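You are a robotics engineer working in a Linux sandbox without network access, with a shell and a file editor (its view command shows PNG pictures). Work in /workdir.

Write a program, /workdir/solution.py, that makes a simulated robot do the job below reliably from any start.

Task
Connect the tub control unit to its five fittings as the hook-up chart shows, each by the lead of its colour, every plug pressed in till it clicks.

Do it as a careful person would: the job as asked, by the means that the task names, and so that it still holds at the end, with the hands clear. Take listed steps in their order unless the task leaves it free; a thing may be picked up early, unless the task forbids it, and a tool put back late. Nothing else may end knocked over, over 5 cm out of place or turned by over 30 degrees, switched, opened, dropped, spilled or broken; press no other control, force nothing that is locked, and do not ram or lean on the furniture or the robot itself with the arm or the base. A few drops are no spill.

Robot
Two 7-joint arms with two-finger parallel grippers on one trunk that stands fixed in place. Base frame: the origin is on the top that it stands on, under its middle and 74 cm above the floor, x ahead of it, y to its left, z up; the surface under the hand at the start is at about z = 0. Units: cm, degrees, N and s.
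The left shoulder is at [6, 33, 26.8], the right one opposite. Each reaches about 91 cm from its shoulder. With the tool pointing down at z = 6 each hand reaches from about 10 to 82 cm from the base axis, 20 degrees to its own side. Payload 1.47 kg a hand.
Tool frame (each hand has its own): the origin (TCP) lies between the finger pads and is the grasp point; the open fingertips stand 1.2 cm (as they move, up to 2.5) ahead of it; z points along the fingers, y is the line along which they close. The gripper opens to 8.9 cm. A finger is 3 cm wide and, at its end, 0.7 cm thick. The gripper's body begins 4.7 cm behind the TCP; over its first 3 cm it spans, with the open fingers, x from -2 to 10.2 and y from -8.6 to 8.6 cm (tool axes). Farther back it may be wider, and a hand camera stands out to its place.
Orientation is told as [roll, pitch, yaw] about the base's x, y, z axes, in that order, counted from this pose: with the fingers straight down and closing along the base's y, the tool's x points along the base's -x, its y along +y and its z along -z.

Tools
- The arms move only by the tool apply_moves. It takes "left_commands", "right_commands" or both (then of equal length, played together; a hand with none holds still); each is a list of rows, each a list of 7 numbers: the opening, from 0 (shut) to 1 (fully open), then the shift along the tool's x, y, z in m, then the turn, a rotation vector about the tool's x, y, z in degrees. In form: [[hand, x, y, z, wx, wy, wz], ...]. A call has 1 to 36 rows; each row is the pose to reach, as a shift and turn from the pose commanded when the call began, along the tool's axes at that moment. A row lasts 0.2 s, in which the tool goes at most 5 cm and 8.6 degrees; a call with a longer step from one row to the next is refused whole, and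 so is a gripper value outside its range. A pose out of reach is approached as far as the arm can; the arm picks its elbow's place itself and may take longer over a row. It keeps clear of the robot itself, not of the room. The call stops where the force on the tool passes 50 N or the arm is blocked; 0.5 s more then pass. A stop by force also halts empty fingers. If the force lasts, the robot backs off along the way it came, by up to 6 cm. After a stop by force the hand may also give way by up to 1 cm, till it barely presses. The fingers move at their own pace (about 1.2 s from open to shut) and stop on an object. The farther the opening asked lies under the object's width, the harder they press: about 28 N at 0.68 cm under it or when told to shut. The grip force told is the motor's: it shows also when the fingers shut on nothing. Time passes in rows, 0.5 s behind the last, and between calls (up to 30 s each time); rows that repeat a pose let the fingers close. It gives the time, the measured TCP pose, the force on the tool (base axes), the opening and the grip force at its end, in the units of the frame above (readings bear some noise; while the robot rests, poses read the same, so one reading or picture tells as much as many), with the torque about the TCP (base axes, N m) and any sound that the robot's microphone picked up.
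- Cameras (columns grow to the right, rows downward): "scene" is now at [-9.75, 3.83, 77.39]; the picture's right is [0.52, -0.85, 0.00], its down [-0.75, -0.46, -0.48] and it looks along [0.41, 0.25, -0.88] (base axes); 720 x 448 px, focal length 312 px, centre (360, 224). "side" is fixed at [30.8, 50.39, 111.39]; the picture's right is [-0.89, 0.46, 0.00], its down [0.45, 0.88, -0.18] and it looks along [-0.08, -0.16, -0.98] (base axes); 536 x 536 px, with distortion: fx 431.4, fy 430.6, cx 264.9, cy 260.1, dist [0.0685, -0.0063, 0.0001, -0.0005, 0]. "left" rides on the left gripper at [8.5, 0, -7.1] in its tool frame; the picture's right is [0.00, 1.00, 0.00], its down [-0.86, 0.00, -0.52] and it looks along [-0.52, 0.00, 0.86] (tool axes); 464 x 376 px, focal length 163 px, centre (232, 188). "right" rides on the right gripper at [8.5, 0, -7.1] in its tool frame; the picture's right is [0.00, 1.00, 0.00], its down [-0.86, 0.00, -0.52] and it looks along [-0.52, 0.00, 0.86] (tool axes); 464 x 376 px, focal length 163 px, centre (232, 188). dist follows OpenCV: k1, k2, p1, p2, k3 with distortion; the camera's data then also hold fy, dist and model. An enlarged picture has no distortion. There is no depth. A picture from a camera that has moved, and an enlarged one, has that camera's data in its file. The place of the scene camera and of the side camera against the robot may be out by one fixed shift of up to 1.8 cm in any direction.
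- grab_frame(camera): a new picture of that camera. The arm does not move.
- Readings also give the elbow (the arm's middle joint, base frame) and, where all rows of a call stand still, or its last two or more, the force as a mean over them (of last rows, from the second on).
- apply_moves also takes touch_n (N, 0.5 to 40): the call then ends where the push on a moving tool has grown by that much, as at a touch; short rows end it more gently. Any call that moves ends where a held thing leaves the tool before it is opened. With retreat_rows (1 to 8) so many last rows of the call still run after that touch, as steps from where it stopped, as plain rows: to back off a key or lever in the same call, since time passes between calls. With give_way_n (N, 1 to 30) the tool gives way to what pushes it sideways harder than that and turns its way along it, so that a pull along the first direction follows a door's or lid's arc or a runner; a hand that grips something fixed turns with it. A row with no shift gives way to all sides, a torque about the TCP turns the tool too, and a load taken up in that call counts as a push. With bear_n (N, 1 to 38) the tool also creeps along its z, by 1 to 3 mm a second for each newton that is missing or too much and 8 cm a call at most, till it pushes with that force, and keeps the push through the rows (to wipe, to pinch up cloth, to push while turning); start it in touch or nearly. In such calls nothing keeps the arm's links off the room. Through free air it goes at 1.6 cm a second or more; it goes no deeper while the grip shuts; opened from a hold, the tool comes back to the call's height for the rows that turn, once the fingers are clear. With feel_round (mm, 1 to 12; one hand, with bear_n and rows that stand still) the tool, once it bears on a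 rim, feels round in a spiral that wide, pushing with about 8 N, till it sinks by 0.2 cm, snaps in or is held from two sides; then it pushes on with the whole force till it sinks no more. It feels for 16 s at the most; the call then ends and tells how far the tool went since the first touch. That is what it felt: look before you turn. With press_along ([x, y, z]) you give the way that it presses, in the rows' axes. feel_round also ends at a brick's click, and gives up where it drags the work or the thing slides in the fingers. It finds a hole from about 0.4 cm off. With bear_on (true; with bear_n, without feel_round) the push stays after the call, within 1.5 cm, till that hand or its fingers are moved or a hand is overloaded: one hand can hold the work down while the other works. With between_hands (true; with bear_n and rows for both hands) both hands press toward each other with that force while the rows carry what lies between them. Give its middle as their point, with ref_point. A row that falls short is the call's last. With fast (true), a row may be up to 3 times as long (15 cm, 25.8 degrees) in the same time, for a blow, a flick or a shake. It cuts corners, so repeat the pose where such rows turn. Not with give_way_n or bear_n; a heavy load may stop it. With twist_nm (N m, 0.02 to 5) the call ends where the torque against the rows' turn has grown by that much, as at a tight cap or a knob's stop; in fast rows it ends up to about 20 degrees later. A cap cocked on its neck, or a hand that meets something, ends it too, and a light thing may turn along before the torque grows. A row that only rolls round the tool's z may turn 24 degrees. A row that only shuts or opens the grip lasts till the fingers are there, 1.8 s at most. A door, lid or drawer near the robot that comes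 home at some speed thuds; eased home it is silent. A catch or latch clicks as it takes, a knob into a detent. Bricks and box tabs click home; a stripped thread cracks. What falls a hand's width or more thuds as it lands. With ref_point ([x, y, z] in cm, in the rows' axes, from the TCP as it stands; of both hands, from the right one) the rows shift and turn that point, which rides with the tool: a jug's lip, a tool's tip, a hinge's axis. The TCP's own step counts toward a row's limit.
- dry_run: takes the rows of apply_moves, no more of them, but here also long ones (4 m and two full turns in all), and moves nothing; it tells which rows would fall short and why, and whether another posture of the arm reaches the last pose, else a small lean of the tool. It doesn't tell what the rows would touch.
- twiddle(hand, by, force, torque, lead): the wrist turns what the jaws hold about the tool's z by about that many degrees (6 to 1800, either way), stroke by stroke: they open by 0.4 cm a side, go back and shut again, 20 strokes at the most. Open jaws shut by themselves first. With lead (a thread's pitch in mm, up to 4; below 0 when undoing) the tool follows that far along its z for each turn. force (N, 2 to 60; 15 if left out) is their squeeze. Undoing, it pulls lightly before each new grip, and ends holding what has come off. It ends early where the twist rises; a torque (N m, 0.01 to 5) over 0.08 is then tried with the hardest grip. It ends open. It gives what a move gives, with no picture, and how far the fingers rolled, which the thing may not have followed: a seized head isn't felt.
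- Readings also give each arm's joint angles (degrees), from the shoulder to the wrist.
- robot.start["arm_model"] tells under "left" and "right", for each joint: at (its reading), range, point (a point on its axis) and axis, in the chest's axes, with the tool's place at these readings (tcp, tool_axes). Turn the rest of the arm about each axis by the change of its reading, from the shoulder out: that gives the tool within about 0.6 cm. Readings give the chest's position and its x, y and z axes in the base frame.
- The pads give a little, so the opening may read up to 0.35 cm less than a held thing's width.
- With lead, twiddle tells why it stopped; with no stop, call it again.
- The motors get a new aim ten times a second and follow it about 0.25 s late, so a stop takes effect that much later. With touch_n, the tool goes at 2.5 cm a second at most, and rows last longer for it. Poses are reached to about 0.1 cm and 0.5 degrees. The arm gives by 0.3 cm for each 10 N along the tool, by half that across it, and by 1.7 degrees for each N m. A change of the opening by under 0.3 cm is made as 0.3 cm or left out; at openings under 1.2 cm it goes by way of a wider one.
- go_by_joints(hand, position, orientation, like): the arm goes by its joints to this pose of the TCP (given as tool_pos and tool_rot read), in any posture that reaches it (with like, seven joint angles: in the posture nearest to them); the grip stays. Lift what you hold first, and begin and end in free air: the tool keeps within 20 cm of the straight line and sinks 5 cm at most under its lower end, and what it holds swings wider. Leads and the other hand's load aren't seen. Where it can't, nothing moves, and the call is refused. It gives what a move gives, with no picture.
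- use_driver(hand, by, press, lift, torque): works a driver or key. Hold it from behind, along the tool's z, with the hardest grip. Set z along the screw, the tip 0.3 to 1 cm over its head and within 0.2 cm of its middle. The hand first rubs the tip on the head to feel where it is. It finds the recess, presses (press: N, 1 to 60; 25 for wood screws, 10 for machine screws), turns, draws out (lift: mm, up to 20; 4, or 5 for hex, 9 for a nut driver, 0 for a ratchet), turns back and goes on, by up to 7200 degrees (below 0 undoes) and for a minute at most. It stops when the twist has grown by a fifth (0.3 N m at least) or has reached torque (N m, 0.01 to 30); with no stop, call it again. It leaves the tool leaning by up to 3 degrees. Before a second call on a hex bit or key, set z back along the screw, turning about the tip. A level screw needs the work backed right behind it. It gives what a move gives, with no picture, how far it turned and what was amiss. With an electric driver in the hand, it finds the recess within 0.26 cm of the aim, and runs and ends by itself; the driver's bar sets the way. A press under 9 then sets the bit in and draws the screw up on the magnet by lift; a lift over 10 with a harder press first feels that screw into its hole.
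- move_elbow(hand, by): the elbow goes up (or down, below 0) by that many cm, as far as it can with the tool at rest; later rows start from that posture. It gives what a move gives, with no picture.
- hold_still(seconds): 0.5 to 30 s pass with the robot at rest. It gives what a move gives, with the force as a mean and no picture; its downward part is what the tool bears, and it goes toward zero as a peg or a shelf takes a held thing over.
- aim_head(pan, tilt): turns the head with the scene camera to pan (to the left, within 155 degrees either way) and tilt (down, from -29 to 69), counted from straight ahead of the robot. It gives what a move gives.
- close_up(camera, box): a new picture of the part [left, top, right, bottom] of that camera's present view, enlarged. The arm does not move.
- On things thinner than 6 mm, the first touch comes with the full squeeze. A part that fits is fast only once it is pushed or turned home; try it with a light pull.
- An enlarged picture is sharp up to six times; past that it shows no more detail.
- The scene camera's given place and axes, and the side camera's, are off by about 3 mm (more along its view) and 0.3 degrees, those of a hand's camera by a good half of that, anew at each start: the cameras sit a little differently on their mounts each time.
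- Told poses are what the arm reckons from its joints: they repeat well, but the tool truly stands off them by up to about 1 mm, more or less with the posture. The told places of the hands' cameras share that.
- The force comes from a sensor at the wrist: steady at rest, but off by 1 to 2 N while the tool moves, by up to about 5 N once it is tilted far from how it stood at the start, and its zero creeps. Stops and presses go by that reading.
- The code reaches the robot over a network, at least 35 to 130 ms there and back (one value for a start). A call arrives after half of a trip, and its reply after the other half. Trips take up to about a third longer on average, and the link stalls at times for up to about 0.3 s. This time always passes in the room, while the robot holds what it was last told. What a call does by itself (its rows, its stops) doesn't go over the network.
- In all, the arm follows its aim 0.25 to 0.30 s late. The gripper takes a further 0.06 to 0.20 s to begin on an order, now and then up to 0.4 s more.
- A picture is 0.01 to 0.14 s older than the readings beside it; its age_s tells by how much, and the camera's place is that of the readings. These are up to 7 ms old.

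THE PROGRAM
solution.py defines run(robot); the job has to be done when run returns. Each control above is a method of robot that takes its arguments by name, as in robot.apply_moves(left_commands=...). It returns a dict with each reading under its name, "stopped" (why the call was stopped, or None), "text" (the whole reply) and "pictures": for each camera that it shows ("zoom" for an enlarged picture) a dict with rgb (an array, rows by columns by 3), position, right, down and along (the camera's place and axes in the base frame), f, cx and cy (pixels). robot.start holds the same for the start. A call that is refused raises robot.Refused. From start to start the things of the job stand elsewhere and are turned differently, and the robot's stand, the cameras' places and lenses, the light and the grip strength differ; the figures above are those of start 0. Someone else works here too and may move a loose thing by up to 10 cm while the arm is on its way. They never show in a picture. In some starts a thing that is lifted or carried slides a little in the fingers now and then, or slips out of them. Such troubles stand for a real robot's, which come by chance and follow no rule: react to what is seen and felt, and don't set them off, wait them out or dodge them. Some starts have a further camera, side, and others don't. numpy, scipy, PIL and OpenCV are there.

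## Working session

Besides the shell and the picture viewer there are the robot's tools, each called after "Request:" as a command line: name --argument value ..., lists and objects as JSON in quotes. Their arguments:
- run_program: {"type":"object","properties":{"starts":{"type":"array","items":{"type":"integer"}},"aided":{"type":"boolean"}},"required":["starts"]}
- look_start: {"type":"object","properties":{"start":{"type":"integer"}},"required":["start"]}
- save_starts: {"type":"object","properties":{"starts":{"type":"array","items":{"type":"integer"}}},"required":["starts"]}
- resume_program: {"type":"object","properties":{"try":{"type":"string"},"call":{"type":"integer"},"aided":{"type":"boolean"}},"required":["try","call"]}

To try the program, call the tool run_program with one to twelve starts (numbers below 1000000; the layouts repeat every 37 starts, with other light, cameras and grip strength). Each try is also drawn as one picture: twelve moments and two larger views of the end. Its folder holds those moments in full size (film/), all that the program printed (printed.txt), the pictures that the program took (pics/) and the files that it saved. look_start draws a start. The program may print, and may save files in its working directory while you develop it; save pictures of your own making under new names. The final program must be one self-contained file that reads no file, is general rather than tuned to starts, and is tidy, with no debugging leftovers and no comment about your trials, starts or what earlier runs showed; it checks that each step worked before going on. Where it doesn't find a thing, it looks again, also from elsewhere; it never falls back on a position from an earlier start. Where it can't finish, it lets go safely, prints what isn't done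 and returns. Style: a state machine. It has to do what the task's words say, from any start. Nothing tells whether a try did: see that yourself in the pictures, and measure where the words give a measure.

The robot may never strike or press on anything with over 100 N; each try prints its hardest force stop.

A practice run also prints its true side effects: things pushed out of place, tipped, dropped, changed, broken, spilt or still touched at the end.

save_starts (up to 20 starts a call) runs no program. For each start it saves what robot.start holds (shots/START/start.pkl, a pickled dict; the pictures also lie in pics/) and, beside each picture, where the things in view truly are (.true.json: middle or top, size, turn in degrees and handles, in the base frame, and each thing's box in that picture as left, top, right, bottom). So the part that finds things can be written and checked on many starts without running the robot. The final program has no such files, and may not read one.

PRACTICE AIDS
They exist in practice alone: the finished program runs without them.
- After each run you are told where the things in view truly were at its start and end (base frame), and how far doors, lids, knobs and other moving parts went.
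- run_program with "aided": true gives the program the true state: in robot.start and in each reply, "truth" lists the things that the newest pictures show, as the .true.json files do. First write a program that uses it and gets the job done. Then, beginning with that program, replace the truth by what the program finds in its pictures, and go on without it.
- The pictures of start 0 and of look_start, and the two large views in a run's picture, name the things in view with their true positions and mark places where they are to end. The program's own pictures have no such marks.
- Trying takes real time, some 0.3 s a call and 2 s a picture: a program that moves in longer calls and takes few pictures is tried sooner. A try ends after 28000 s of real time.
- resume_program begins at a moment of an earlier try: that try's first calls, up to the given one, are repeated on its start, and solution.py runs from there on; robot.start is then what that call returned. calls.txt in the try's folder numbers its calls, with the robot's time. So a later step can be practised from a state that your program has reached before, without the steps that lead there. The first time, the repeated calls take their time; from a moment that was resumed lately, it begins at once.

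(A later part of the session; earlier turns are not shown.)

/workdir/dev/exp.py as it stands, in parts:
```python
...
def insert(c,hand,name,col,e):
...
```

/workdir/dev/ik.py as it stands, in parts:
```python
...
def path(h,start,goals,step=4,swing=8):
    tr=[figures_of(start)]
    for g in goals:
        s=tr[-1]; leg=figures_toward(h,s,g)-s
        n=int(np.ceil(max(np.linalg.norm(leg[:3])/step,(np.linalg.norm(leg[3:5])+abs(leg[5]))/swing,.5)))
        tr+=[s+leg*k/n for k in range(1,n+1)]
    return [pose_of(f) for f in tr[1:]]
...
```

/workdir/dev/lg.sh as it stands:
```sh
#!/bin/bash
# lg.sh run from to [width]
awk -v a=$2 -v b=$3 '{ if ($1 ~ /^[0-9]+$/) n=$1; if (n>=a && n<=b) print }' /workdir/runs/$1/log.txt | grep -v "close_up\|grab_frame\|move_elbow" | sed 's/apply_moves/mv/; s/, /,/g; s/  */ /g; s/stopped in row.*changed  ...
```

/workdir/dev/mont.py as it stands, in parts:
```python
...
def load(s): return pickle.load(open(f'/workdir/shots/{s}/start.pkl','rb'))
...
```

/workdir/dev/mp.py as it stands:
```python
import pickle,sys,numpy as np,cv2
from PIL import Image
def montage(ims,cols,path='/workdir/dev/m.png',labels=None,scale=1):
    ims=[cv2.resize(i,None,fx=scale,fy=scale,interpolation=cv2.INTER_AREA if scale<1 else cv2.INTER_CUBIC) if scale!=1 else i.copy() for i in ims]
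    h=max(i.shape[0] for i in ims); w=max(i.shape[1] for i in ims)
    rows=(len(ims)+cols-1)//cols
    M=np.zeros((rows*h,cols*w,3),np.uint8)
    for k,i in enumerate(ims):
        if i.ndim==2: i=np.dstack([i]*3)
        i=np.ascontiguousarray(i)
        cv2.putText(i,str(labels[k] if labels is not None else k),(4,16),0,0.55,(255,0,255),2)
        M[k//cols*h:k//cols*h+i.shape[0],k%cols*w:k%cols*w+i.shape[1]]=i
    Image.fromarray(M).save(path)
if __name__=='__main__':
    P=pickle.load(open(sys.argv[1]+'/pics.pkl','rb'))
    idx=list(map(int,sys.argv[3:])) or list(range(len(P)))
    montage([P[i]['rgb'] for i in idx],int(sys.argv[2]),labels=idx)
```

```bash
cd /workdir; dev/lg.sh 027_start1 237 288 230; echo; dev/lg.sh 027_start0 112 132 200
```

```text
237 mv t381.5 | r n8 p[29.64,40.51,14.89] F[5.0,15.6,-8.0] w2.76 q[63,46,11,77,6,26,116] stops so far: 1,the hardest at 64 N stopped in row 3 (right hand): the force on the tool passed its limit at 64 N (the readings are from afte
 # [237 t382 r1389] pick green
238 go_by_joints t384.0 | l n0 p[32.0,62.05,35.96] F[0.5,-0.3,-0.2] w8.88 q[-47,-17,-1,113,0,84,42] stops so far: 1,the hardest at 64 N
239 go_by_joints t385.4 | r n0 p[28.71,39.85,15.28] F[0.3,15.5,-7.5] w2.71 q[62,45,13,78,5,27,104] stops so far: 2,the hardest at 75 N stopped (right hand): the force on the tool passed its limit at 75 N (the readings are from aft
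240 mv t388.8 | r n2 p[28.42,40.03,14.79] F[1.2,4.2,-1.7] w8.88 q[62,45,13,79,5,26,104] stops so far: 2,the hardest at 75 N
242 go_by_joints t390.6 | r n0 p[27.88,38.58,15.88] F[-0.7,17.9,-9.7] w8.88 q[61,42,14,81,5,30,86] stops so far: 3,the hardest at 75 N stopped (right hand): the force on the tool passed its limit at 61 N (the readings are from aft
244 go_by_joints t392.4 | r n0 p[26.9,36.18,16.68] F[-2.3,19.7,-11.9] w8.88 q[59,38,15,84,5,35,68] stops so far: 4,the hardest at 75 N stopped (right hand): the force on the tool passed its limit at 61 N (the readings are from aft
245 go_by_joints t393.7 | l n0 p[50.0,51.97,35.93] F[0.6,-0.2,-0.2] w8.88 q[-28,1,5,95,0,85,67] stops so far: 4,the hardest at 75 N
247 go_by_joints t396.1 | l n0 p[32.07,61.93,35.94] F[0.7,0.1,-0.1] w8.88 q[-47,-17,-1,113,0,84,42] stops so far: 4,the hardest at 75 N
248 go_by_joints t397.5 | r n0 p[28.15,35.41,15.35] F[-4.2,8.6,-11.5] w8.88 q[60,42,14,76,6,46,49] stops so far: 5,the hardest at 75 N stopped (right hand): the force on the tool passed its limit at 56 N (the readings are from aft
250 go_by_joints t399.1 | r n0 p[26.25,33.12,15.23] F[-4.5,8.8,-8.7] w8.88 q[57,41,17,76,4,53,35] stops so far: 6,the hardest at 75 N stopped (right hand): the force on the tool passed its limit at 74 N (the readings are from afte
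251 go_by_joints t400.7 | r n0 p[27.7,29.76,17.36] F[-0.9,2.4,-1.9] w8.88 q[64,55,9,43,1,89,-2] stops so far: 7,the hardest at 75 N stopped (right hand): the arm was blocked; the commanded pose is now the measured one
253 go_by_joints t403.2 | r n0 p[32.0,1.98,36.01] F[0.0,0.5,0.1] w8.88 q[45,-8,8,104,1,84,-38] stops so far: 7,the hardest at 75 N
254 go_by_joints t405.4 | r n0 p[38.02,-21.88,35.96] F[0.0,0.5,0.1] w8.88 q[19,-26,0,120,0,86,-71] stops so far: 7,the hardest at 75 N
256 dry_run every row is in reach
257 mv t409.0 | r n12 p[24.59,-5.3,25.03] F[-0.0,0.6,-0.1] w3.43 q[26,-31,26,139,14,70,-29] stops so far: 7,the hardest at 75 N
259 mv t411.1 | r n7 p[16.96,-2.72,14.97] F[-0.4,0.6,-0.0] w3.43 q[31,-29,39,152,22,53,-20] stops so far: 7,the hardest at 75 N
 # fit 51 pick green q0.92 mid [16.96 -2.71 0.6 ] ax [ 0.3 0.95 -0.07] wide 162 d [0.15 0.03 0.02] [-0. 4. 4.] TRUE-mine [-0.27 -0.03 0.05] yaw -18.0 tilt 90 (mine 86)
261 mv t413.9 | r n6 p[16.97,-2.72,5.71] F[0.0,0.5,-0.1] w3.43 q[25,-11,48,158,16,30,-14] stops so far: 7,the hardest at 75 N
262 mv t416.0 | r n6 p[16.91,-2.79,2.73] F[-0.0,0.4,0.1] w3.43 q[20,-2,51,160,6,22,-6] stops so far: 7,the hardest at 75 N
263 mv t417.6 | r n2 p[16.91,-2.8,2.73] F[0.0,0.2,0.2] w1.49 q[20,-2,51,160,6,22,-6] stops so far: 7,the hardest at 75 N
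264 mv t423.6 | r n27 p[17.03,-2.62,44.93] F[-0.1,0.4,-0.3] w1.49 q[28,-29,27,103,13,103,-17] stops so far: 7,the hardest at 75 N
 # [264 t424 r1553] take green
265 mv t430.3 | r n31 p[39.5,-25.87,49.4] F[-0.4,0.3,-0.2] w1.49 q[-11,-31,20,103,-2,93,43] stops so far: 7,the hardest at 75 N
266 mv t434.4 | l n13 p[35.92,22.06,38.04] F[0.7,-0.4,-0.1] w8.88 q[-26,-37,30,119,18,94,60] stops so far: 7,the hardest at 75 N
267 mv t437.8 | l n14 p[33.11,-11.08,30.52] F[0.6,-0.6,0.1] w8.88 q[-24,-36,62,128,74,60,101] stops so far: 7,the hardest at 75 N
272 mv t442.3 | l n16 p[41.85,-15.87,26.35] F[0.7,-0.3,-0.2] w8.88 q[-105,-40,124,77,68,99,62] stops so far: 7,the hardest at 75 N
 # fit 53 see_hanging green q0.94 mid [ 35.16 -21.95 14.8 ] ax [ 0.07 0.03 -1. ] wide -108 d [-0. 0.07 -0.25] [ 3. 3. -17.] TRUE-mine [ 0.01 0.07 -0.1 ] yaw 41.0 tilt 4 (mine 4)
277 mv t445.1 | l n7 p[37.58,-18.28,17.02] F[0.6,-0.4,-0.1] w4.99 q[-86,-37,121,100,73,74,63] stops so far: 7,the hardest at 75 N
278 mv t446.9 | l n6 p[35.39,-21.57,16.69] F[0.5,-0.2,-0.1] w4.99 q[-84,-39,122,98,75,72,66] stops so far: 7,the hardest at 75 N
279 mv t448.7 | l n2 p[35.39,-21.57,16.69] F[0.6,-0.0,-0.1] w1.49 q[-84,-39,122,98,75,72,66] stops so far: 7,the hardest at 75 N
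 # fit 55 <genexpr> green q0.88 mid [ 35.09 -22.04 14.75] ax [ 0.09 0.06 -0.99] wide -35 d [-0.09 -0.04 0.02] [-0. 2. 0.] TRUE-mine [ 0.01 0.03 -0.14] yaw 41.0 tilt 4 (mine 6)
 # fit 56 <genexpr> green q0.68 mid [ 35.42 -21.59 15.47] ax [ 0.05 0.01 -1. ] wide -35 d [ 0.5 -0.01 0.34] [ 0. -1. 0.] TRUE-mine [-0.51 0.01 0.55] yaw 41.0 tilt 4 (mine 3)
 # fit 57 <genexpr> green q0.88 mid [ 35.09 -22.05 14.75] ax [ 0.1 0.06 -0.99] wide -35 d [-0.1 -0.04 -0.97] [-0. 3. 0.] TRUE-mine [ 0.02 0.03 -0.15] yaw 41.0 tilt 4 (mine 7)
 # [280 t449 r1638] let_hang green
281 mv t454.0 | l n23 p[38.09,-17.22,40.94] F[0.8,-0.1,-0.7] w1.49 q[-107,-47,131,23,28,115,95] | r n23 p[31.61,-35.97,25.31] F[-0.3,0.4,0.1] w1.49 q[-7,-62,7,162,-4,64,33] left: row 20 (row 20: the arm is stretched; short by 2.6 
282 hold_still t455.1 stops so far: 7,the hardest at 75 N
 # SETBACK a pose was out of reach
 # [282 t455 r1668] recover green
 # [282 t455 r1668] let_hang green
283 mv t456.8 | l n11 p[38.6,-15.21,42.34] F[1.0,-0.3,-0.8] w1.49 q[-108,-46,129,21,26,118,93] | r n11 p[31.23,-37.61,30.48] F[-0.3,0.3,0.2] w1.49 q[-9,-61,4,153,-5,72,30] left: row 6 (row 6: the arm is stretched; short by 0.6 cm 
284 hold_still t457.9 stops so far: 7,the hardest at 75 N
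 # SETBACK a pose was out of reach
 # [284 t458 r1680] recover green
 # [284 t458 r1680] let_hang green
285 mv t459.5 | l n9 p[39.08,-13.6,43.48] F[0.6,-0.2,-0.4] w1.49 q[-109,-45,133,21,21,119,92] | r n9 p[31.27,-37.5,30.52] F[-0.1,0.6,0.2] w1.49 q[-9,-61,4,153,-5,72,30] left: row 4 (row 4: the arm is stretched; short by 0.7 cm and
286 hold_still t460.5 stops so far: 7,the hardest at 75 N
 # SETBACK a pose was out of reach
 # [286 t460 r1692] recover green
 # [286 t460 r1692] let_hang green
287 mv t462.1 | l n9 p[39.26,-12.65,44.12] F[0.2,-1.1,-0.9] w1.49 q[-108,-42,137,25,14,118,91] | r n9 p[31.23,-37.52,30.51] F[0.0,1.1,0.4] w1.49 q[-9,-61,4,153,-5,72,30] left: row 4 (row 4: the arm is stretched; short by 0.7 cm an
288 hold_still t463.2 stops so far: 7,the hardest at 75 N
 # SETBACK a pose was out of reach
 # [288 t463 r1705] recover green

112 mv t183.1 | l n2 p[-0.03,76.0,36.01] F[-0.2,-0.2,-0.3] w8.88 q[-94,-8,-4,104,0,84,-8] 
 # [112 t183 r591] plug_fitting blue
113 mv t185.7 | r n10 p[28.06,37.14,20.32] F[0.3,0.2,-0.2] w1.68 q[72,32,2,99,20,5,140] 
 # fit 26 <genexpr> blue q0.94 mid [28.49 37.69 18.49] ax [ 0.22 -0.07 -0.97] wide 180 d [ 0.07 -0.02 0.04] [ 0. 4. -0.] TRUE-mine [-0.02 0.01 0.04] yaw -180.0 tilt 13 (mine 13)
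 # fit 27 <genexpr> blue q0.87 mid [28.45 37.91 18.64] ax [ 0.21 -0.19 -0.96] wide 180 d [-0.15 -0.02 0.88] [ 0. 11. -0.] TRUE-mine [0.16 0.01 0.23] yaw -180.0 tilt 13 (mine 17)
 # fit 28 <genexpr> blue q0.94 mid [28.49 37.69 18.49] ax [ 0.22 -0.08 -0.97] wide 180 d [ 0.07 -0.02 -0.96] [ 0. 4. -0.] TRUE-mine [-0.02 0.01 0.04] yaw -180.0 tilt 13 (mine 13)
115 mv t188.1 | r n6 p[28.05,37.12,15.01] F[-0.0,-0.2,-0.1] w1.68 q[86,39,-12,102,17,-9,141] 
116 mv t189.8 | r n5 p[28.12,37.21,14.78] F[-0.0,-0.0,-0.1] w1.68 q[86,39,-12,102,18,-9,141] 
117 mv t191.5 | r n9 p[28.42,37.04,14.06] F[-0.1,-0.9,0.4] w1.68 q[85,40,-11,102,17,-10,141] TOUCH
118 hold_still t192.6 
119 mv t209.8 | r n10 p[28.63,37.25,13.45] F[-3.2,-1.2,6.8] w1.68 q[86,41,-12,100,21,-10,138] the right tool went since the first touch: [0.15,0.19,-0.5]
120 hold_still t210.9 
121 mv t212.2 | r n3 p[28.65,37.28,13.43] F[-6.7,-11.4,12.0] w1.68 q[86,41,-12,100,21,-10,138] 
122 mv t213.4 | r n3 p[28.65,37.27,13.42] F[-6.7,-9.2,12.3] w1.68 q[85,41,-11,101,21,-11,138] 
123 mv t214.7 | r n3 p[28.65,37.26,13.41] F[-7.4,-8.8,13.8] w1.68 q[85,41,-11,101,21,-11,137] 
124 mv t215.9 | r n3 p[28.65,37.25,13.4] F[-8.1,-8.3,15.5] w1.68 q[84,41,-10,101,20,-12,137] 
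125 mv t217.2 | r n3 p[28.64,37.24,13.39] F[-8.5,-7.9,17.1] w1.68 q[84,41,-10,101,20,-12,137] 
126 mv t218.4 | r n3 p[28.64,37.21,13.37] F[-8.7,-6.3,18.2] w1.68 q[83,41,-9,101,20,-13,137] 
127 mv t219.7 | r n3 p[28.83,37.21,12.94] F[-7.7,-4.3,16.0] w1.68 q[83,42,-8,101,20,-13,137] heard: snap
128 mv t221.0 | r n3 p[28.84,37.2,12.94] F[-3.3,2.6,8.8] w1.68 q[82,42,-8,101,20,-13,137] 
129 mv t222.8 | r n2 p[28.83,37.2,12.93] F[-0.2,-0.1,-0.1] w2.81 q[82,42,-8,101,20,-13,136] 
130 mv t224.9 | r n7 p[27.6,31.82,15.03] F[-0.1,-0.2,-0.1] w2.81 q[84,31,-8,115,22,-15,134] 
131 hold_still t226.0 
 # SETBACK a pose was out of reach
 # [131 t226 r746] recover blue
132 mv t228.6 | r n10 p[26.0,28.43,32.1] F[-0.1,-0.2,-0.1] w2.81 q[133,13,-61,118,18,8,140] 
 # [132 t229 r750] pick red
```

```bash
cd /workdir; dev/lg.sh 027_start0 207 237 200; echo; dev/lg.sh 027_start4 212 247 200; echo;  dev/lg.sh 027_start1 218 237 200
```

```text
207 mv t368.3 | l n2 p[-0.04,76.05,36.02] F[-0.0,0.1,-0.4] w8.84 q[-95,-8,-3,104,0,84,-8] 
 # [207 t368 r1318] plug_fitting red
208 mv t371.6 | r n13 p[28.38,46.11,20.19] F[0.1,0.3,-0.1] w1.48 q[65,63,14,38,10,51,120] 
 # fit 47 <genexpr> red q0.93 mid [28.4 46.84 18.21] ax [ 0.21 0.01 -0.98] wide -150 d [-0.25 -0. 0.06] [-0. -1. 0.] TRUE-mine [ 0.19 -0.05 -0.07] yaw -139.0 tilt 13 (mine 12)
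 # fit 48 <genexpr> red q0.72 mid [28.3 46.76 18.91] ax [ 0.2 0.03 -0.98] wide -150 d [-0.16 -0.01 0.35] [-0. -2. -0.] TRUE-mine [ 0.11 -0.05 0.64] yaw -139.0 tilt 13 (mine 12)
 # fit 49 <genexpr> red q0.93 mid [28.4 46.84 18.2 ] ax [ 0.21 0.02 -0.98] wide -150 d [-0.26 -0. -0.94] [-0. -1. 0.] TRUE-mine [ 0.19 -0.05 -0.07] yaw -139.0 tilt 13 (mine 12)
210 mv t374.0 | r n6 p[28.42,46.14,14.89] F[0.1,-0.2,-0.3] w1.48 q[69,59,7,53,4,35,121] 
211 mv t375.6 | r n5 p[28.52,46.23,14.57] F[-0.1,-0.1,-0.2] w1.48 q[69,60,7,52,4,35,121] 
212 mv t377.6 | r n7 p[28.88,46.2,13.86] F[-1.7,-0.9,3.3] w1.48 q[69,61,7,52,5,34,120] TOUCH
213 hold_still t378.7 
214 mv t379.9 | r n3 p[28.89,46.21,13.86] F[-1.6,-2.9,2.7] w1.48 q[69,61,7,52,5,34,120] 
215 mv t381.2 | r n3 p[28.89,46.2,13.86] F[-2.2,-2.3,3.4] w1.48 q[69,61,7,52,5,34,120] 
216 mv t382.4 | r n3 p[28.89,46.19,13.86] F[-3.8,-3.4,5.3] w1.48 q[69,61,7,53,5,34,120] 
217 mv t383.7 | r n3 p[28.89,46.19,13.86] F[-4.4,-4.8,7.2] w1.48 q[69,61,7,53,5,34,120] 
218 mv t384.9 | r n3 p[28.89,46.17,13.85] F[-4.7,-3.6,8.6] w1.48 q[69,60,8,53,5,33,120] 
219 mv t386.2 | r n3 p[28.9,46.17,13.85] F[-6.3,-4.6,10.5] w1.48 q[69,60,8,53,5,33,119] 
220 mv t387.4 | r n3 p[28.96,46.09,13.69] F[-3.0,0.6,5.3] w1.48 q[68,60,8,54,5,33,119] 
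221 mv t389.3 | r n6 p[28.39,45.9,14.86] F[-0.2,-0.3,-0.1] w1.48 q[69,58,7,55,5,34,120] 
222 mv t390.9 | r n5 p[28.37,46.22,20.1] F[-0.0,-0.4,-0.1] w1.48 q[66,64,13,36,10,52,121] 
 # SETBACK the plug did not click
 # [222 t391 r1396] recover red
 # [222 t391 r1396] plug_fitting red
223 mv t392.2 | r n3 p[28.43,46.11,20.18] F[-0.1,-0.2,-0.2] w1.48 q[65,63,13,39,11,50,120] 
 # fit 50 <genexpr> red q0.93 mid [28.45 46.85 18.21] ax [ 0.21 0.02 -0.98] wide -150 d [-0.25 -0. 0.05] [-0. -1. 0.] TRUE-mine [ 0.17 -0.01 -0.08] yaw -139.0 tilt 12 (mine 12)
 # fit 51 <genexpr> red q0.73 mid [28.36 46.75 18.89] ax [ 0.2 0.03 -0.98] wide -150 d [-0.14 -0.01 0.37] [-0. -2. -0.] TRUE-mine [ 0.08 -0.01 0.61] yaw -139.0 tilt 12 (mine 12)
 # fit 52 <genexpr> red q0.93 mid [28.45 46.85 18.21] ax [ 0.21 0.02 -0.98] wide -150 d [-0.26 -0. -0.95] [-0. -1. 0.] TRUE-mine [ 0.17 -0.01 -0.08] yaw -139.0 tilt 12 (mine 12)
225 mv t394.5 | r n6 p[28.39,46.21,14.86] F[0.1,-0.1,-0.3] w1.48 q[70,60,6,52,5,35,120] 
226 mv t396.1 | r n5 p[28.54,46.16,14.68] F[-0.0,-0.2,-0.3] w1.48 q[69,60,7,53,5,34,120] 
227 mv t398.4 | r n8 p[28.92,46.19,13.9] F[-2.5,-1.3,3.8] w1.48 q[69,61,6,52,5,34,120] TOUCH
228 hold_still t399.5 
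229 mv t400.7 | r n3 p[28.93,46.2,13.91] F[-2.0,-3.1,2.9] w1.48 q[69,61,6,52,5,34,120] 
230 mv t401.9 | r n3 p[28.93,46.19,13.9] F[-2.6,-2.9,4.0] w1.48 q[69,61,6,53,5,34,120] 
231 mv t403.2 | r n3 p[28.93,46.18,13.91] F[-3.9,-3.5,5.2] w1.48 q[69,61,7,53,5,34,120] 
232 mv t404.5 | r n3 p[28.93,46.18,13.9] F[-4.5,-4.9,7.0] w1.48 q[69,61,7,53,5,34,120] 
233 mv t405.7 | r n3 p[28.93,46.17,13.9] F[-4.8,-4.0,8.6] w1.48 q[69,60,7,53,5,33,120] 
234 mv t406.9 | r n3 p[28.93,46.16,13.9] F[-6.2,-5.0,10.4] w1.48 q[69,60,7,53,6,33,120] 
235 mv t408.2 | r n3 p[28.98,46.11,13.68] F[-3.6,-0.6,5.8] w1.48 q[69,60,7,54,6,33,119] 
236 mv t410.1 | r n6 p[28.45,45.88,14.82] F[-0.2,-0.4,-0.1] w1.48 q[70,58,6,55,5,34,120] 
237 mv t411.7 | r n5 p[28.41,46.21,20.15] F[-0.3,-0.4,0.0] w1.48 q[66,64,12,37,11,51,120] 
 # SETBACK the plug did not click
 # [237 t412 r1466] recover red
 # [237 t412 r1466] plug_fitting red

212 mv t349.1 | l n2 p[-0.04,76.02,36.06] F[-0.0,0.1,-0.1] w8.87 q[-94,-8,-4,104,0,84,-7] 
 # [212 t349 r1302] plug_fitting red
213 mv t352.2 | r n13 p[28.28,46.25,20.27] F[-0.0,0.4,-0.2] w1.48 q[65,64,14,36,9,52,121] 
 # fit 48 <genexpr> red q0.93 mid [28.41 46.88 18.28] ax [ 0.21 -0.01 -0.98] wide -150 d [-0.12 -0.06 0.09] [-0. 1. 0.] TRUE-mine [ 0.08 0.03 -0.02] yaw -162.0 tilt 12 (mine 12)
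 # fit 49 <genexpr> red q0.60 mid [28.8 45.66 19.43] ax [ 0.18 0.05 -0.98] wide -150 d [1.26 0.01 0.05] [ 0. -3. 0.] TRUE-mine [-1.24 -0.04 1.1 ] yaw -162.0 tilt 12 (mine 11)
 # fit 50 <genexpr> red q0.93 mid [28.4 46.9 18.27] ax [ 0.21 -0. -0.98] wide -150 d [-0.13 -0.06 -0.9 ] [-0. 0. 0.] TRUE-mine [ 0.1 0.03 -0.02] yaw -162.0 tilt 12 (mine 12)
215 mv t354.5 | r n6 p[28.35,46.13,14.98] F[-0.3,-0.2,-0.7] w1.48 q[69,59,8,53,3,35,121] 
216 mv t356.1 | r n5 p[28.46,46.2,14.66] F[-0.4,-0.0,-0.5] w1.48 q[69,60,8,53,3,35,121] 
217 mv t357.9 | r n7 p[28.79,46.26,13.95] F[-0.6,0.1,0.2] w1.48 q[69,61,8,52,4,34,121] TOUCH
218 hold_still t359.0 
219 mv t360.2 | r n3 p[28.79,46.28,13.95] F[-1.9,-2.5,2.4] w1.48 q[69,61,8,52,4,35,121] 
220 mv t361.4 | r n3 p[28.79,46.26,13.95] F[-2.8,-2.6,3.6] w1.48 q[69,61,8,52,4,34,120] 
221 mv t362.6 | r n3 p[28.8,46.26,13.95] F[-4.1,-3.1,4.7] w1.48 q[69,61,8,52,4,34,120] 
222 mv t363.8 | r n3 p[28.8,46.25,13.95] F[-4.7,-4.5,6.6] w1.48 q[69,61,8,53,4,34,120] 
223 mv t365.0 | r n3 p[28.8,46.25,13.95] F[-6.2,-5.7,8.4] w1.48 q[69,61,8,53,4,34,120] 
224 mv t366.2 | r n3 p[28.81,46.23,13.94] F[-6.6,-4.6,10.0] w1.48 q[68,60,8,53,4,33,120] 
225 mv t367.4 | r n3 p[28.95,46.1,13.7] F[-2.1,-0.2,4.7] w1.48 q[68,60,8,54,4,33,120] 
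226 mv t369.4 | r n7 p[28.27,45.96,14.97] F[-0.3,-0.1,-0.7] w1.48 q[69,59,7,55,4,34,121] 
227 mv t371.0 | r n5 p[28.3,46.2,20.16] F[-0.4,-0.1,-0.5] w1.48 q[65,63,14,37,10,51,121] 
 # SETBACK the plug did not click
 # [227 t371 r1382] recover red
 # [227 t371 r1382] plug_fitting red
228 mv t372.2 | r n3 p[28.26,46.19,20.26] F[-0.4,-0.2,-0.7] w1.48 q[65,63,14,37,10,51,121] 
 # fit 51 <genexpr> red q0.88 mid [28.53 46.59 18.38] ax [ 0.21 0.02 -0.98] wide -150 d [ 0.17 -0.07 0.01] [-0. -1. 0.] TRUE-mine [-0.26 0.02 0.16] yaw -160.0 tilt 13 (mine 12)
 # fit 52 <genexpr> red q0.60 mid [28.81 45.54 19.46] ax [ 0.19 0.06 -0.98] wide -150 d [1.33 0. 0.02] [ 0. -4. 0.] TRUE-mine [-1.34 -0.05 1.24] yaw -160.0 tilt 13 (mine 11)
 # fit 53 <genexpr> red q0.92 mid [28.39 46.87 18.24] ax [ 0.23 -0.02 -0.97] wide -150 d [-0.16 -0.07 -0.87] [0. 1. 0.] TRUE-mine [0.08 0.02 0.04] yaw -160.0 tilt 13 (mine 13)
230 mv t374.5 | r n6 p[28.39,46.13,14.97] F[-0.1,-0.1,-0.6] w1.48 q[69,59,7,53,4,35,121] 
231 mv t376.1 | r n5 p[28.46,46.28,14.68] F[-0.4,0.1,-0.8] w1.48 q[69,60,7,52,4,35,121] 
232 mv t378.0 | r n7 p[28.83,46.23,13.91] F[-2.3,-1.2,3.1] w1.48 q[69,61,8,53,4,34,120] TOUCH
233 hold_still t379.1 
234 mv t380.3 | r n3 p[28.83,46.24,13.91] F[-2.3,-3.1,2.2] w1.48 q[69,61,8,52,4,34,120] 
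235 mv t381.5 | r n3 p[28.83,46.22,13.91] F[-2.8,-2.0,2.9] w1.48 q[69,61,8,53,4,34,120] 
236 mv t382.7 | r n3 p[28.84,46.21,13.91] F[-4.3,-2.8,4.8] w1.48 q[69,61,8,53,4,34,120] 
237 mv t383.9 | r n3 p[28.84,46.21,13.91] F[-4.8,-4.0,6.7] w1.48 q[69,61,8,53,4,34,120] 
238 mv t385.1 | r n3 p[28.98,46.21,13.65] F[-4.8,-3.6,6.5] w1.48 q[68,61,8,53,5,33,120] 
239 mv t386.3 | r n3 p[28.98,46.19,13.64] F[-5.0,-2.4,7.2] w1.48 q[68,61,8,54,5,33,120] 
240 mv t387.5 | r n3 p[29.0,46.2,13.61] F[-6.3,-4.9,9.5] w1.48 q[68,61,8,53,5,33,120] 
241 mv t388.7 | r n3 p[29.11,46.16,13.37] F[-5.5,-2.8,8.8] w1.48 q[68,61,8,54,5,32,119] heard: snap
242 mv t389.9 | r n3 p[29.1,46.16,13.36] F[-3.7,0.4,5.9] w1.48 q[68,61,8,54,5,32,119] 
243 mv t391.7 | r n2 p[29.11,46.16,13.36] F[-0.6,0.0,-0.2] w2.75 q[68,61,8,54,5,32,119] 
244 mv t393.7 | r n7 p[30.04,41.58,16.87] F[-0.7,-0.2,-0.4] w2.75 q[64,47,9,73,6,28,116] 
245 mv t395.3 | r n5 p[31.21,39.14,28.25] F[-0.5,-0.4,-0.2] w2.75 q[57,42,15,62,15,50,116] 
246 mv t398.6 | r n13 p[36.04,8.06,37.04] F[-0.4,-0.6,-0.5] w2.75 q[42,7,13,85,-2,88,65] 
 # [247 t399 r1460] pick green

218 mv t355.0 | l n2 p[-0.03,76.03,35.97] F[0.8,-0.2,0.0] w8.88 q[-94,-8,-4,104,0,84,-8] 
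 # [218 t355 r1256] plug_fitting red
219 mv t358.2 | r n13 p[28.37,46.19,20.09] F[0.2,0.7,-0.3] w1.49 q[65,64,15,37,8,51,122] 
 # fit 48 <genexpr> red q0.93 mid [28.44 46.92 18.14] ax [ 0.23 -0.04 -0.97] wide -150 d [-0.23 -0.04 0.04] [-0. 2. 0.] TRUE-mine [ 0.15 -0.03 -0.03] yaw -139.0 tilt 13 (mine 14)
 # fit 49 <genexpr> red q0.70 mid [28.58 46.36 18.94] ax [ 0.2 0.02 -0.98] wide -150 d [ 0.41 -0.04 0.29] [ 0. -2. 0.] TRUE-mine [-0.47 -0.03 0.72] yaw -139.0 tilt 13 (mine 12)
 # fit 50 <genexpr> red q0.93 mid [28.44 46.92 18.14] ax [ 0.23 -0.04 -0.97] wide -150 d [-0.23 -0.04 -0.96] [-0. 2. 0.] TRUE-mine [ 0.16 -0.03 -0.03] yaw -139.0 tilt 13 (mine 14)
221 mv t360.4 | r n6 p[28.42,46.23,14.86] F[0.1,0.3,-0.8] w1.49 q[68,60,9,53,2,34,122] 
222 mv t362.0 | r n5 p[28.59,46.2,14.6] F[-0.0,0.2,-0.4] w1.49 q[68,60,9,52,2,36,122] 
223 mv t363.8 | r n7 p[28.9,46.23,13.82] F[-0.6,1.0,0.5] w1.49 q[68,61,9,52,2,35,121] TOUCH
224 hold_still t364.9 
225 mv t366.0 | r n3 p[28.9,46.25,13.82] F[-2.0,-3.0,2.3] w1.49 q[68,61,9,51,2,35,121] 
226 mv t367.2 | r n3 p[28.9,46.24,13.82] F[-2.8,-2.7,3.8] w1.49 q[68,61,9,52,2,35,121] 
227 mv t368.4 | r n3 p[28.91,46.23,13.75] F[-3.3,-1.6,3.8] w1.49 q[68,61,9,52,2,34,121] 
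228 mv t369.6 | r n3 p[28.96,46.22,13.6] F[-4.1,-4.1,5.4] w1.49 q[68,61,9,52,2,34,121] 
229 mv t370.8 | r n3 p[28.98,46.2,13.54] F[-4.9,-3.6,6.1] w1.49 q[68,61,9,52,2,34,121] 
230 mv t372.0 | r n3 p[28.99,46.2,13.51] F[-5.4,-4.4,7.2] w1.49 q[68,61,9,52,2,34,121] 
231 mv t373.2 | r n3 p[29.08,46.2,13.34] F[-5.3,-2.9,7.4] w1.49 q[68,61,9,53,2,34,120] 
232 mv t374.4 | r n3 p[29.13,46.18,13.21] F[-4.9,-1.2,7.4] w1.49 q[68,61,9,53,2,33,120] heard: snap
233 mv t375.5 | r n3 p[29.12,46.18,13.21] F[-2.9,1.6,5.4] w1.49 q[68,61,9,53,2,33,120] 
234 mv t377.3 | r n2 p[29.12,46.17,13.21] F[-0.3,0.5,0.0] w2.76 q[68,61,9,53,2,33,120] 
235 mv t379.3 | r n7 p[29.9,41.95,15.13] F[3.2,19.2,-19.7] w2.76 q[64,49,11,72,4,26,117] 
236 hold_still t380.3 
 # SETBACK a pose was out of reach
 # [236 t380 r1383] recover red
237 mv t381.5 | r n8 p[29.64,40.51,14.89] F[5.0,15.6,-8.0] w2.76 q[63,46,11,77,6,26,116] stops so far: 1,the hardest at 64 N stopped in row 3 (right hand): the force on the tool passed its limit at 64
 # [237 t382 r1389] pick green
```

```bash
cd /workdir; ls runs/027_start1 runs/027_start1/film; ls runs/027_start1/pics | awk 'NR%12==0' | head -50 | tr '\n' ' '; ls runs/027_start1/pics | wc -l; sed -n 1,5p runs/027_start1/calls.txt; cat runs/027_start1/printed.txt | tail -30
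```

```text
runs/027_start1:
D.pkl
calls.txt
ck
film
film.png
log.txt
pics
printed.txt
solution.py

runs/027_start1/film:
00_0s.png
01_30s.png
02_49s.png
03_78s.png
04_112s.png
05_140s.png
06_167s.png
07_207s.png
08_258s.png
09_322s.png
10_377s.png
11_463s.png
003_zoom.png 015_zoom.png 025_left.png 050_zoom.png 060_right.png 080_zoom.png 088_zoom.png 097_zoom.png 138_zoom.png 188_zoom.png 195_zoom.png 215_left.png 222_zoom.png 278_left.png 296_zoom.png 312_left.png 200
1 3.4 s apply_moves
2 3.5 s grab_frame
3 4.0 s close_up
4 4.1 s close_up
5 8.5 s apply_moves
Setback in "plug_fitting": a pose was out of reach
Setback in "let_hang": a pose was out of reach
Setback in "let_hang": a pose was out of reach
Setback in "let_hang": a pose was out of reach
Setback in "let_hang": a pose was out of reach
END n 288 t 463.2 seated [1, 'KEYPAD', 2, 'DRAIN']
```

```bash
cd /workdir; ls runs/027_start1/pics | grep png | tail -50 | tr '\n' ' '
```

```text
104_zoom.png 114_zoom.png 115_zoom.png 138_zoom.png 166_zoom.png 170_left.png 173_zoom.png 176_zoom.png 187_right.png 188_zoom.png 189_zoom.png 190_zoom.png 192_right.png 193_zoom.png 194_zoom.png 195_zoom.png 198_right.png 199_zoom.png 200_zoom.png 201_zoom.png 205_zoom.png 215_left.png 216_zoom.png 217_zoom.png 218_zoom.png 220_left.png 221_zoom.png 222_zoom.png 223_zoom.png 227_zoom.png 236_zoom.png 237_zoom.png 256_zoom.png 278_left.png 280_right.png 283_left.png 287_right.png 290_right.png 293_right.png 296_zoom.png 298_zoom.png 307_left.png 308_zoom.png 309_zoom.png 310_zoom.png 312_left.png 313_zoom.png 314_zoom.png 315_zoom.png 320_zoom.png 
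```

View /workdir/runs/027_start1/film.png

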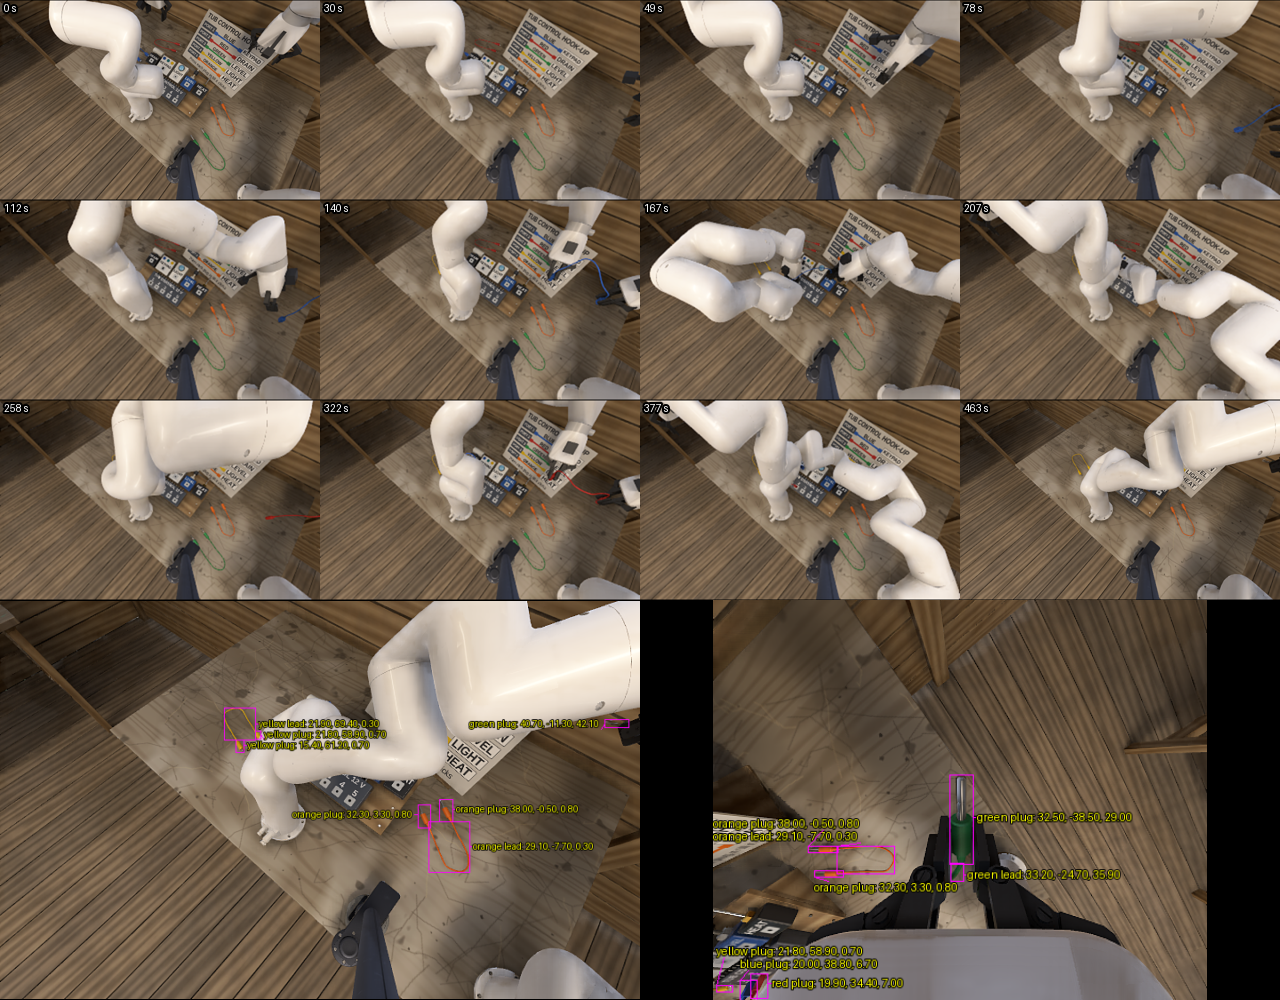

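```bash
cd /workdir; python3 -c "
import sys; sys.path.insert(0,'dev')
from mp import montage
from PIL import Image; import numpy as np,pickle
from plugs import *
ims=[np.array(Image.open('runs/027_start1/pics/'+n+'.png').convert('RGB')) for n in ['280_right','287_right','290_right','293_right']]
lab=['280','287','290','293']
for r in ('027_start0','027_start1','027_start4'):
    D=pickle.load(open('runs/%s/D.pkl'%r,'rb'))['pics']
    for d in D:
        if d[0].startswith('board'): ims.append(d[1].rgb); lab.append(r+d[0])
montage(ims,3,labels=lab)
print(lab)
"
```

```text
['280', '287', '290', '293', '027_start1board blue', '027_start4board blue', '027_start4board red']
```

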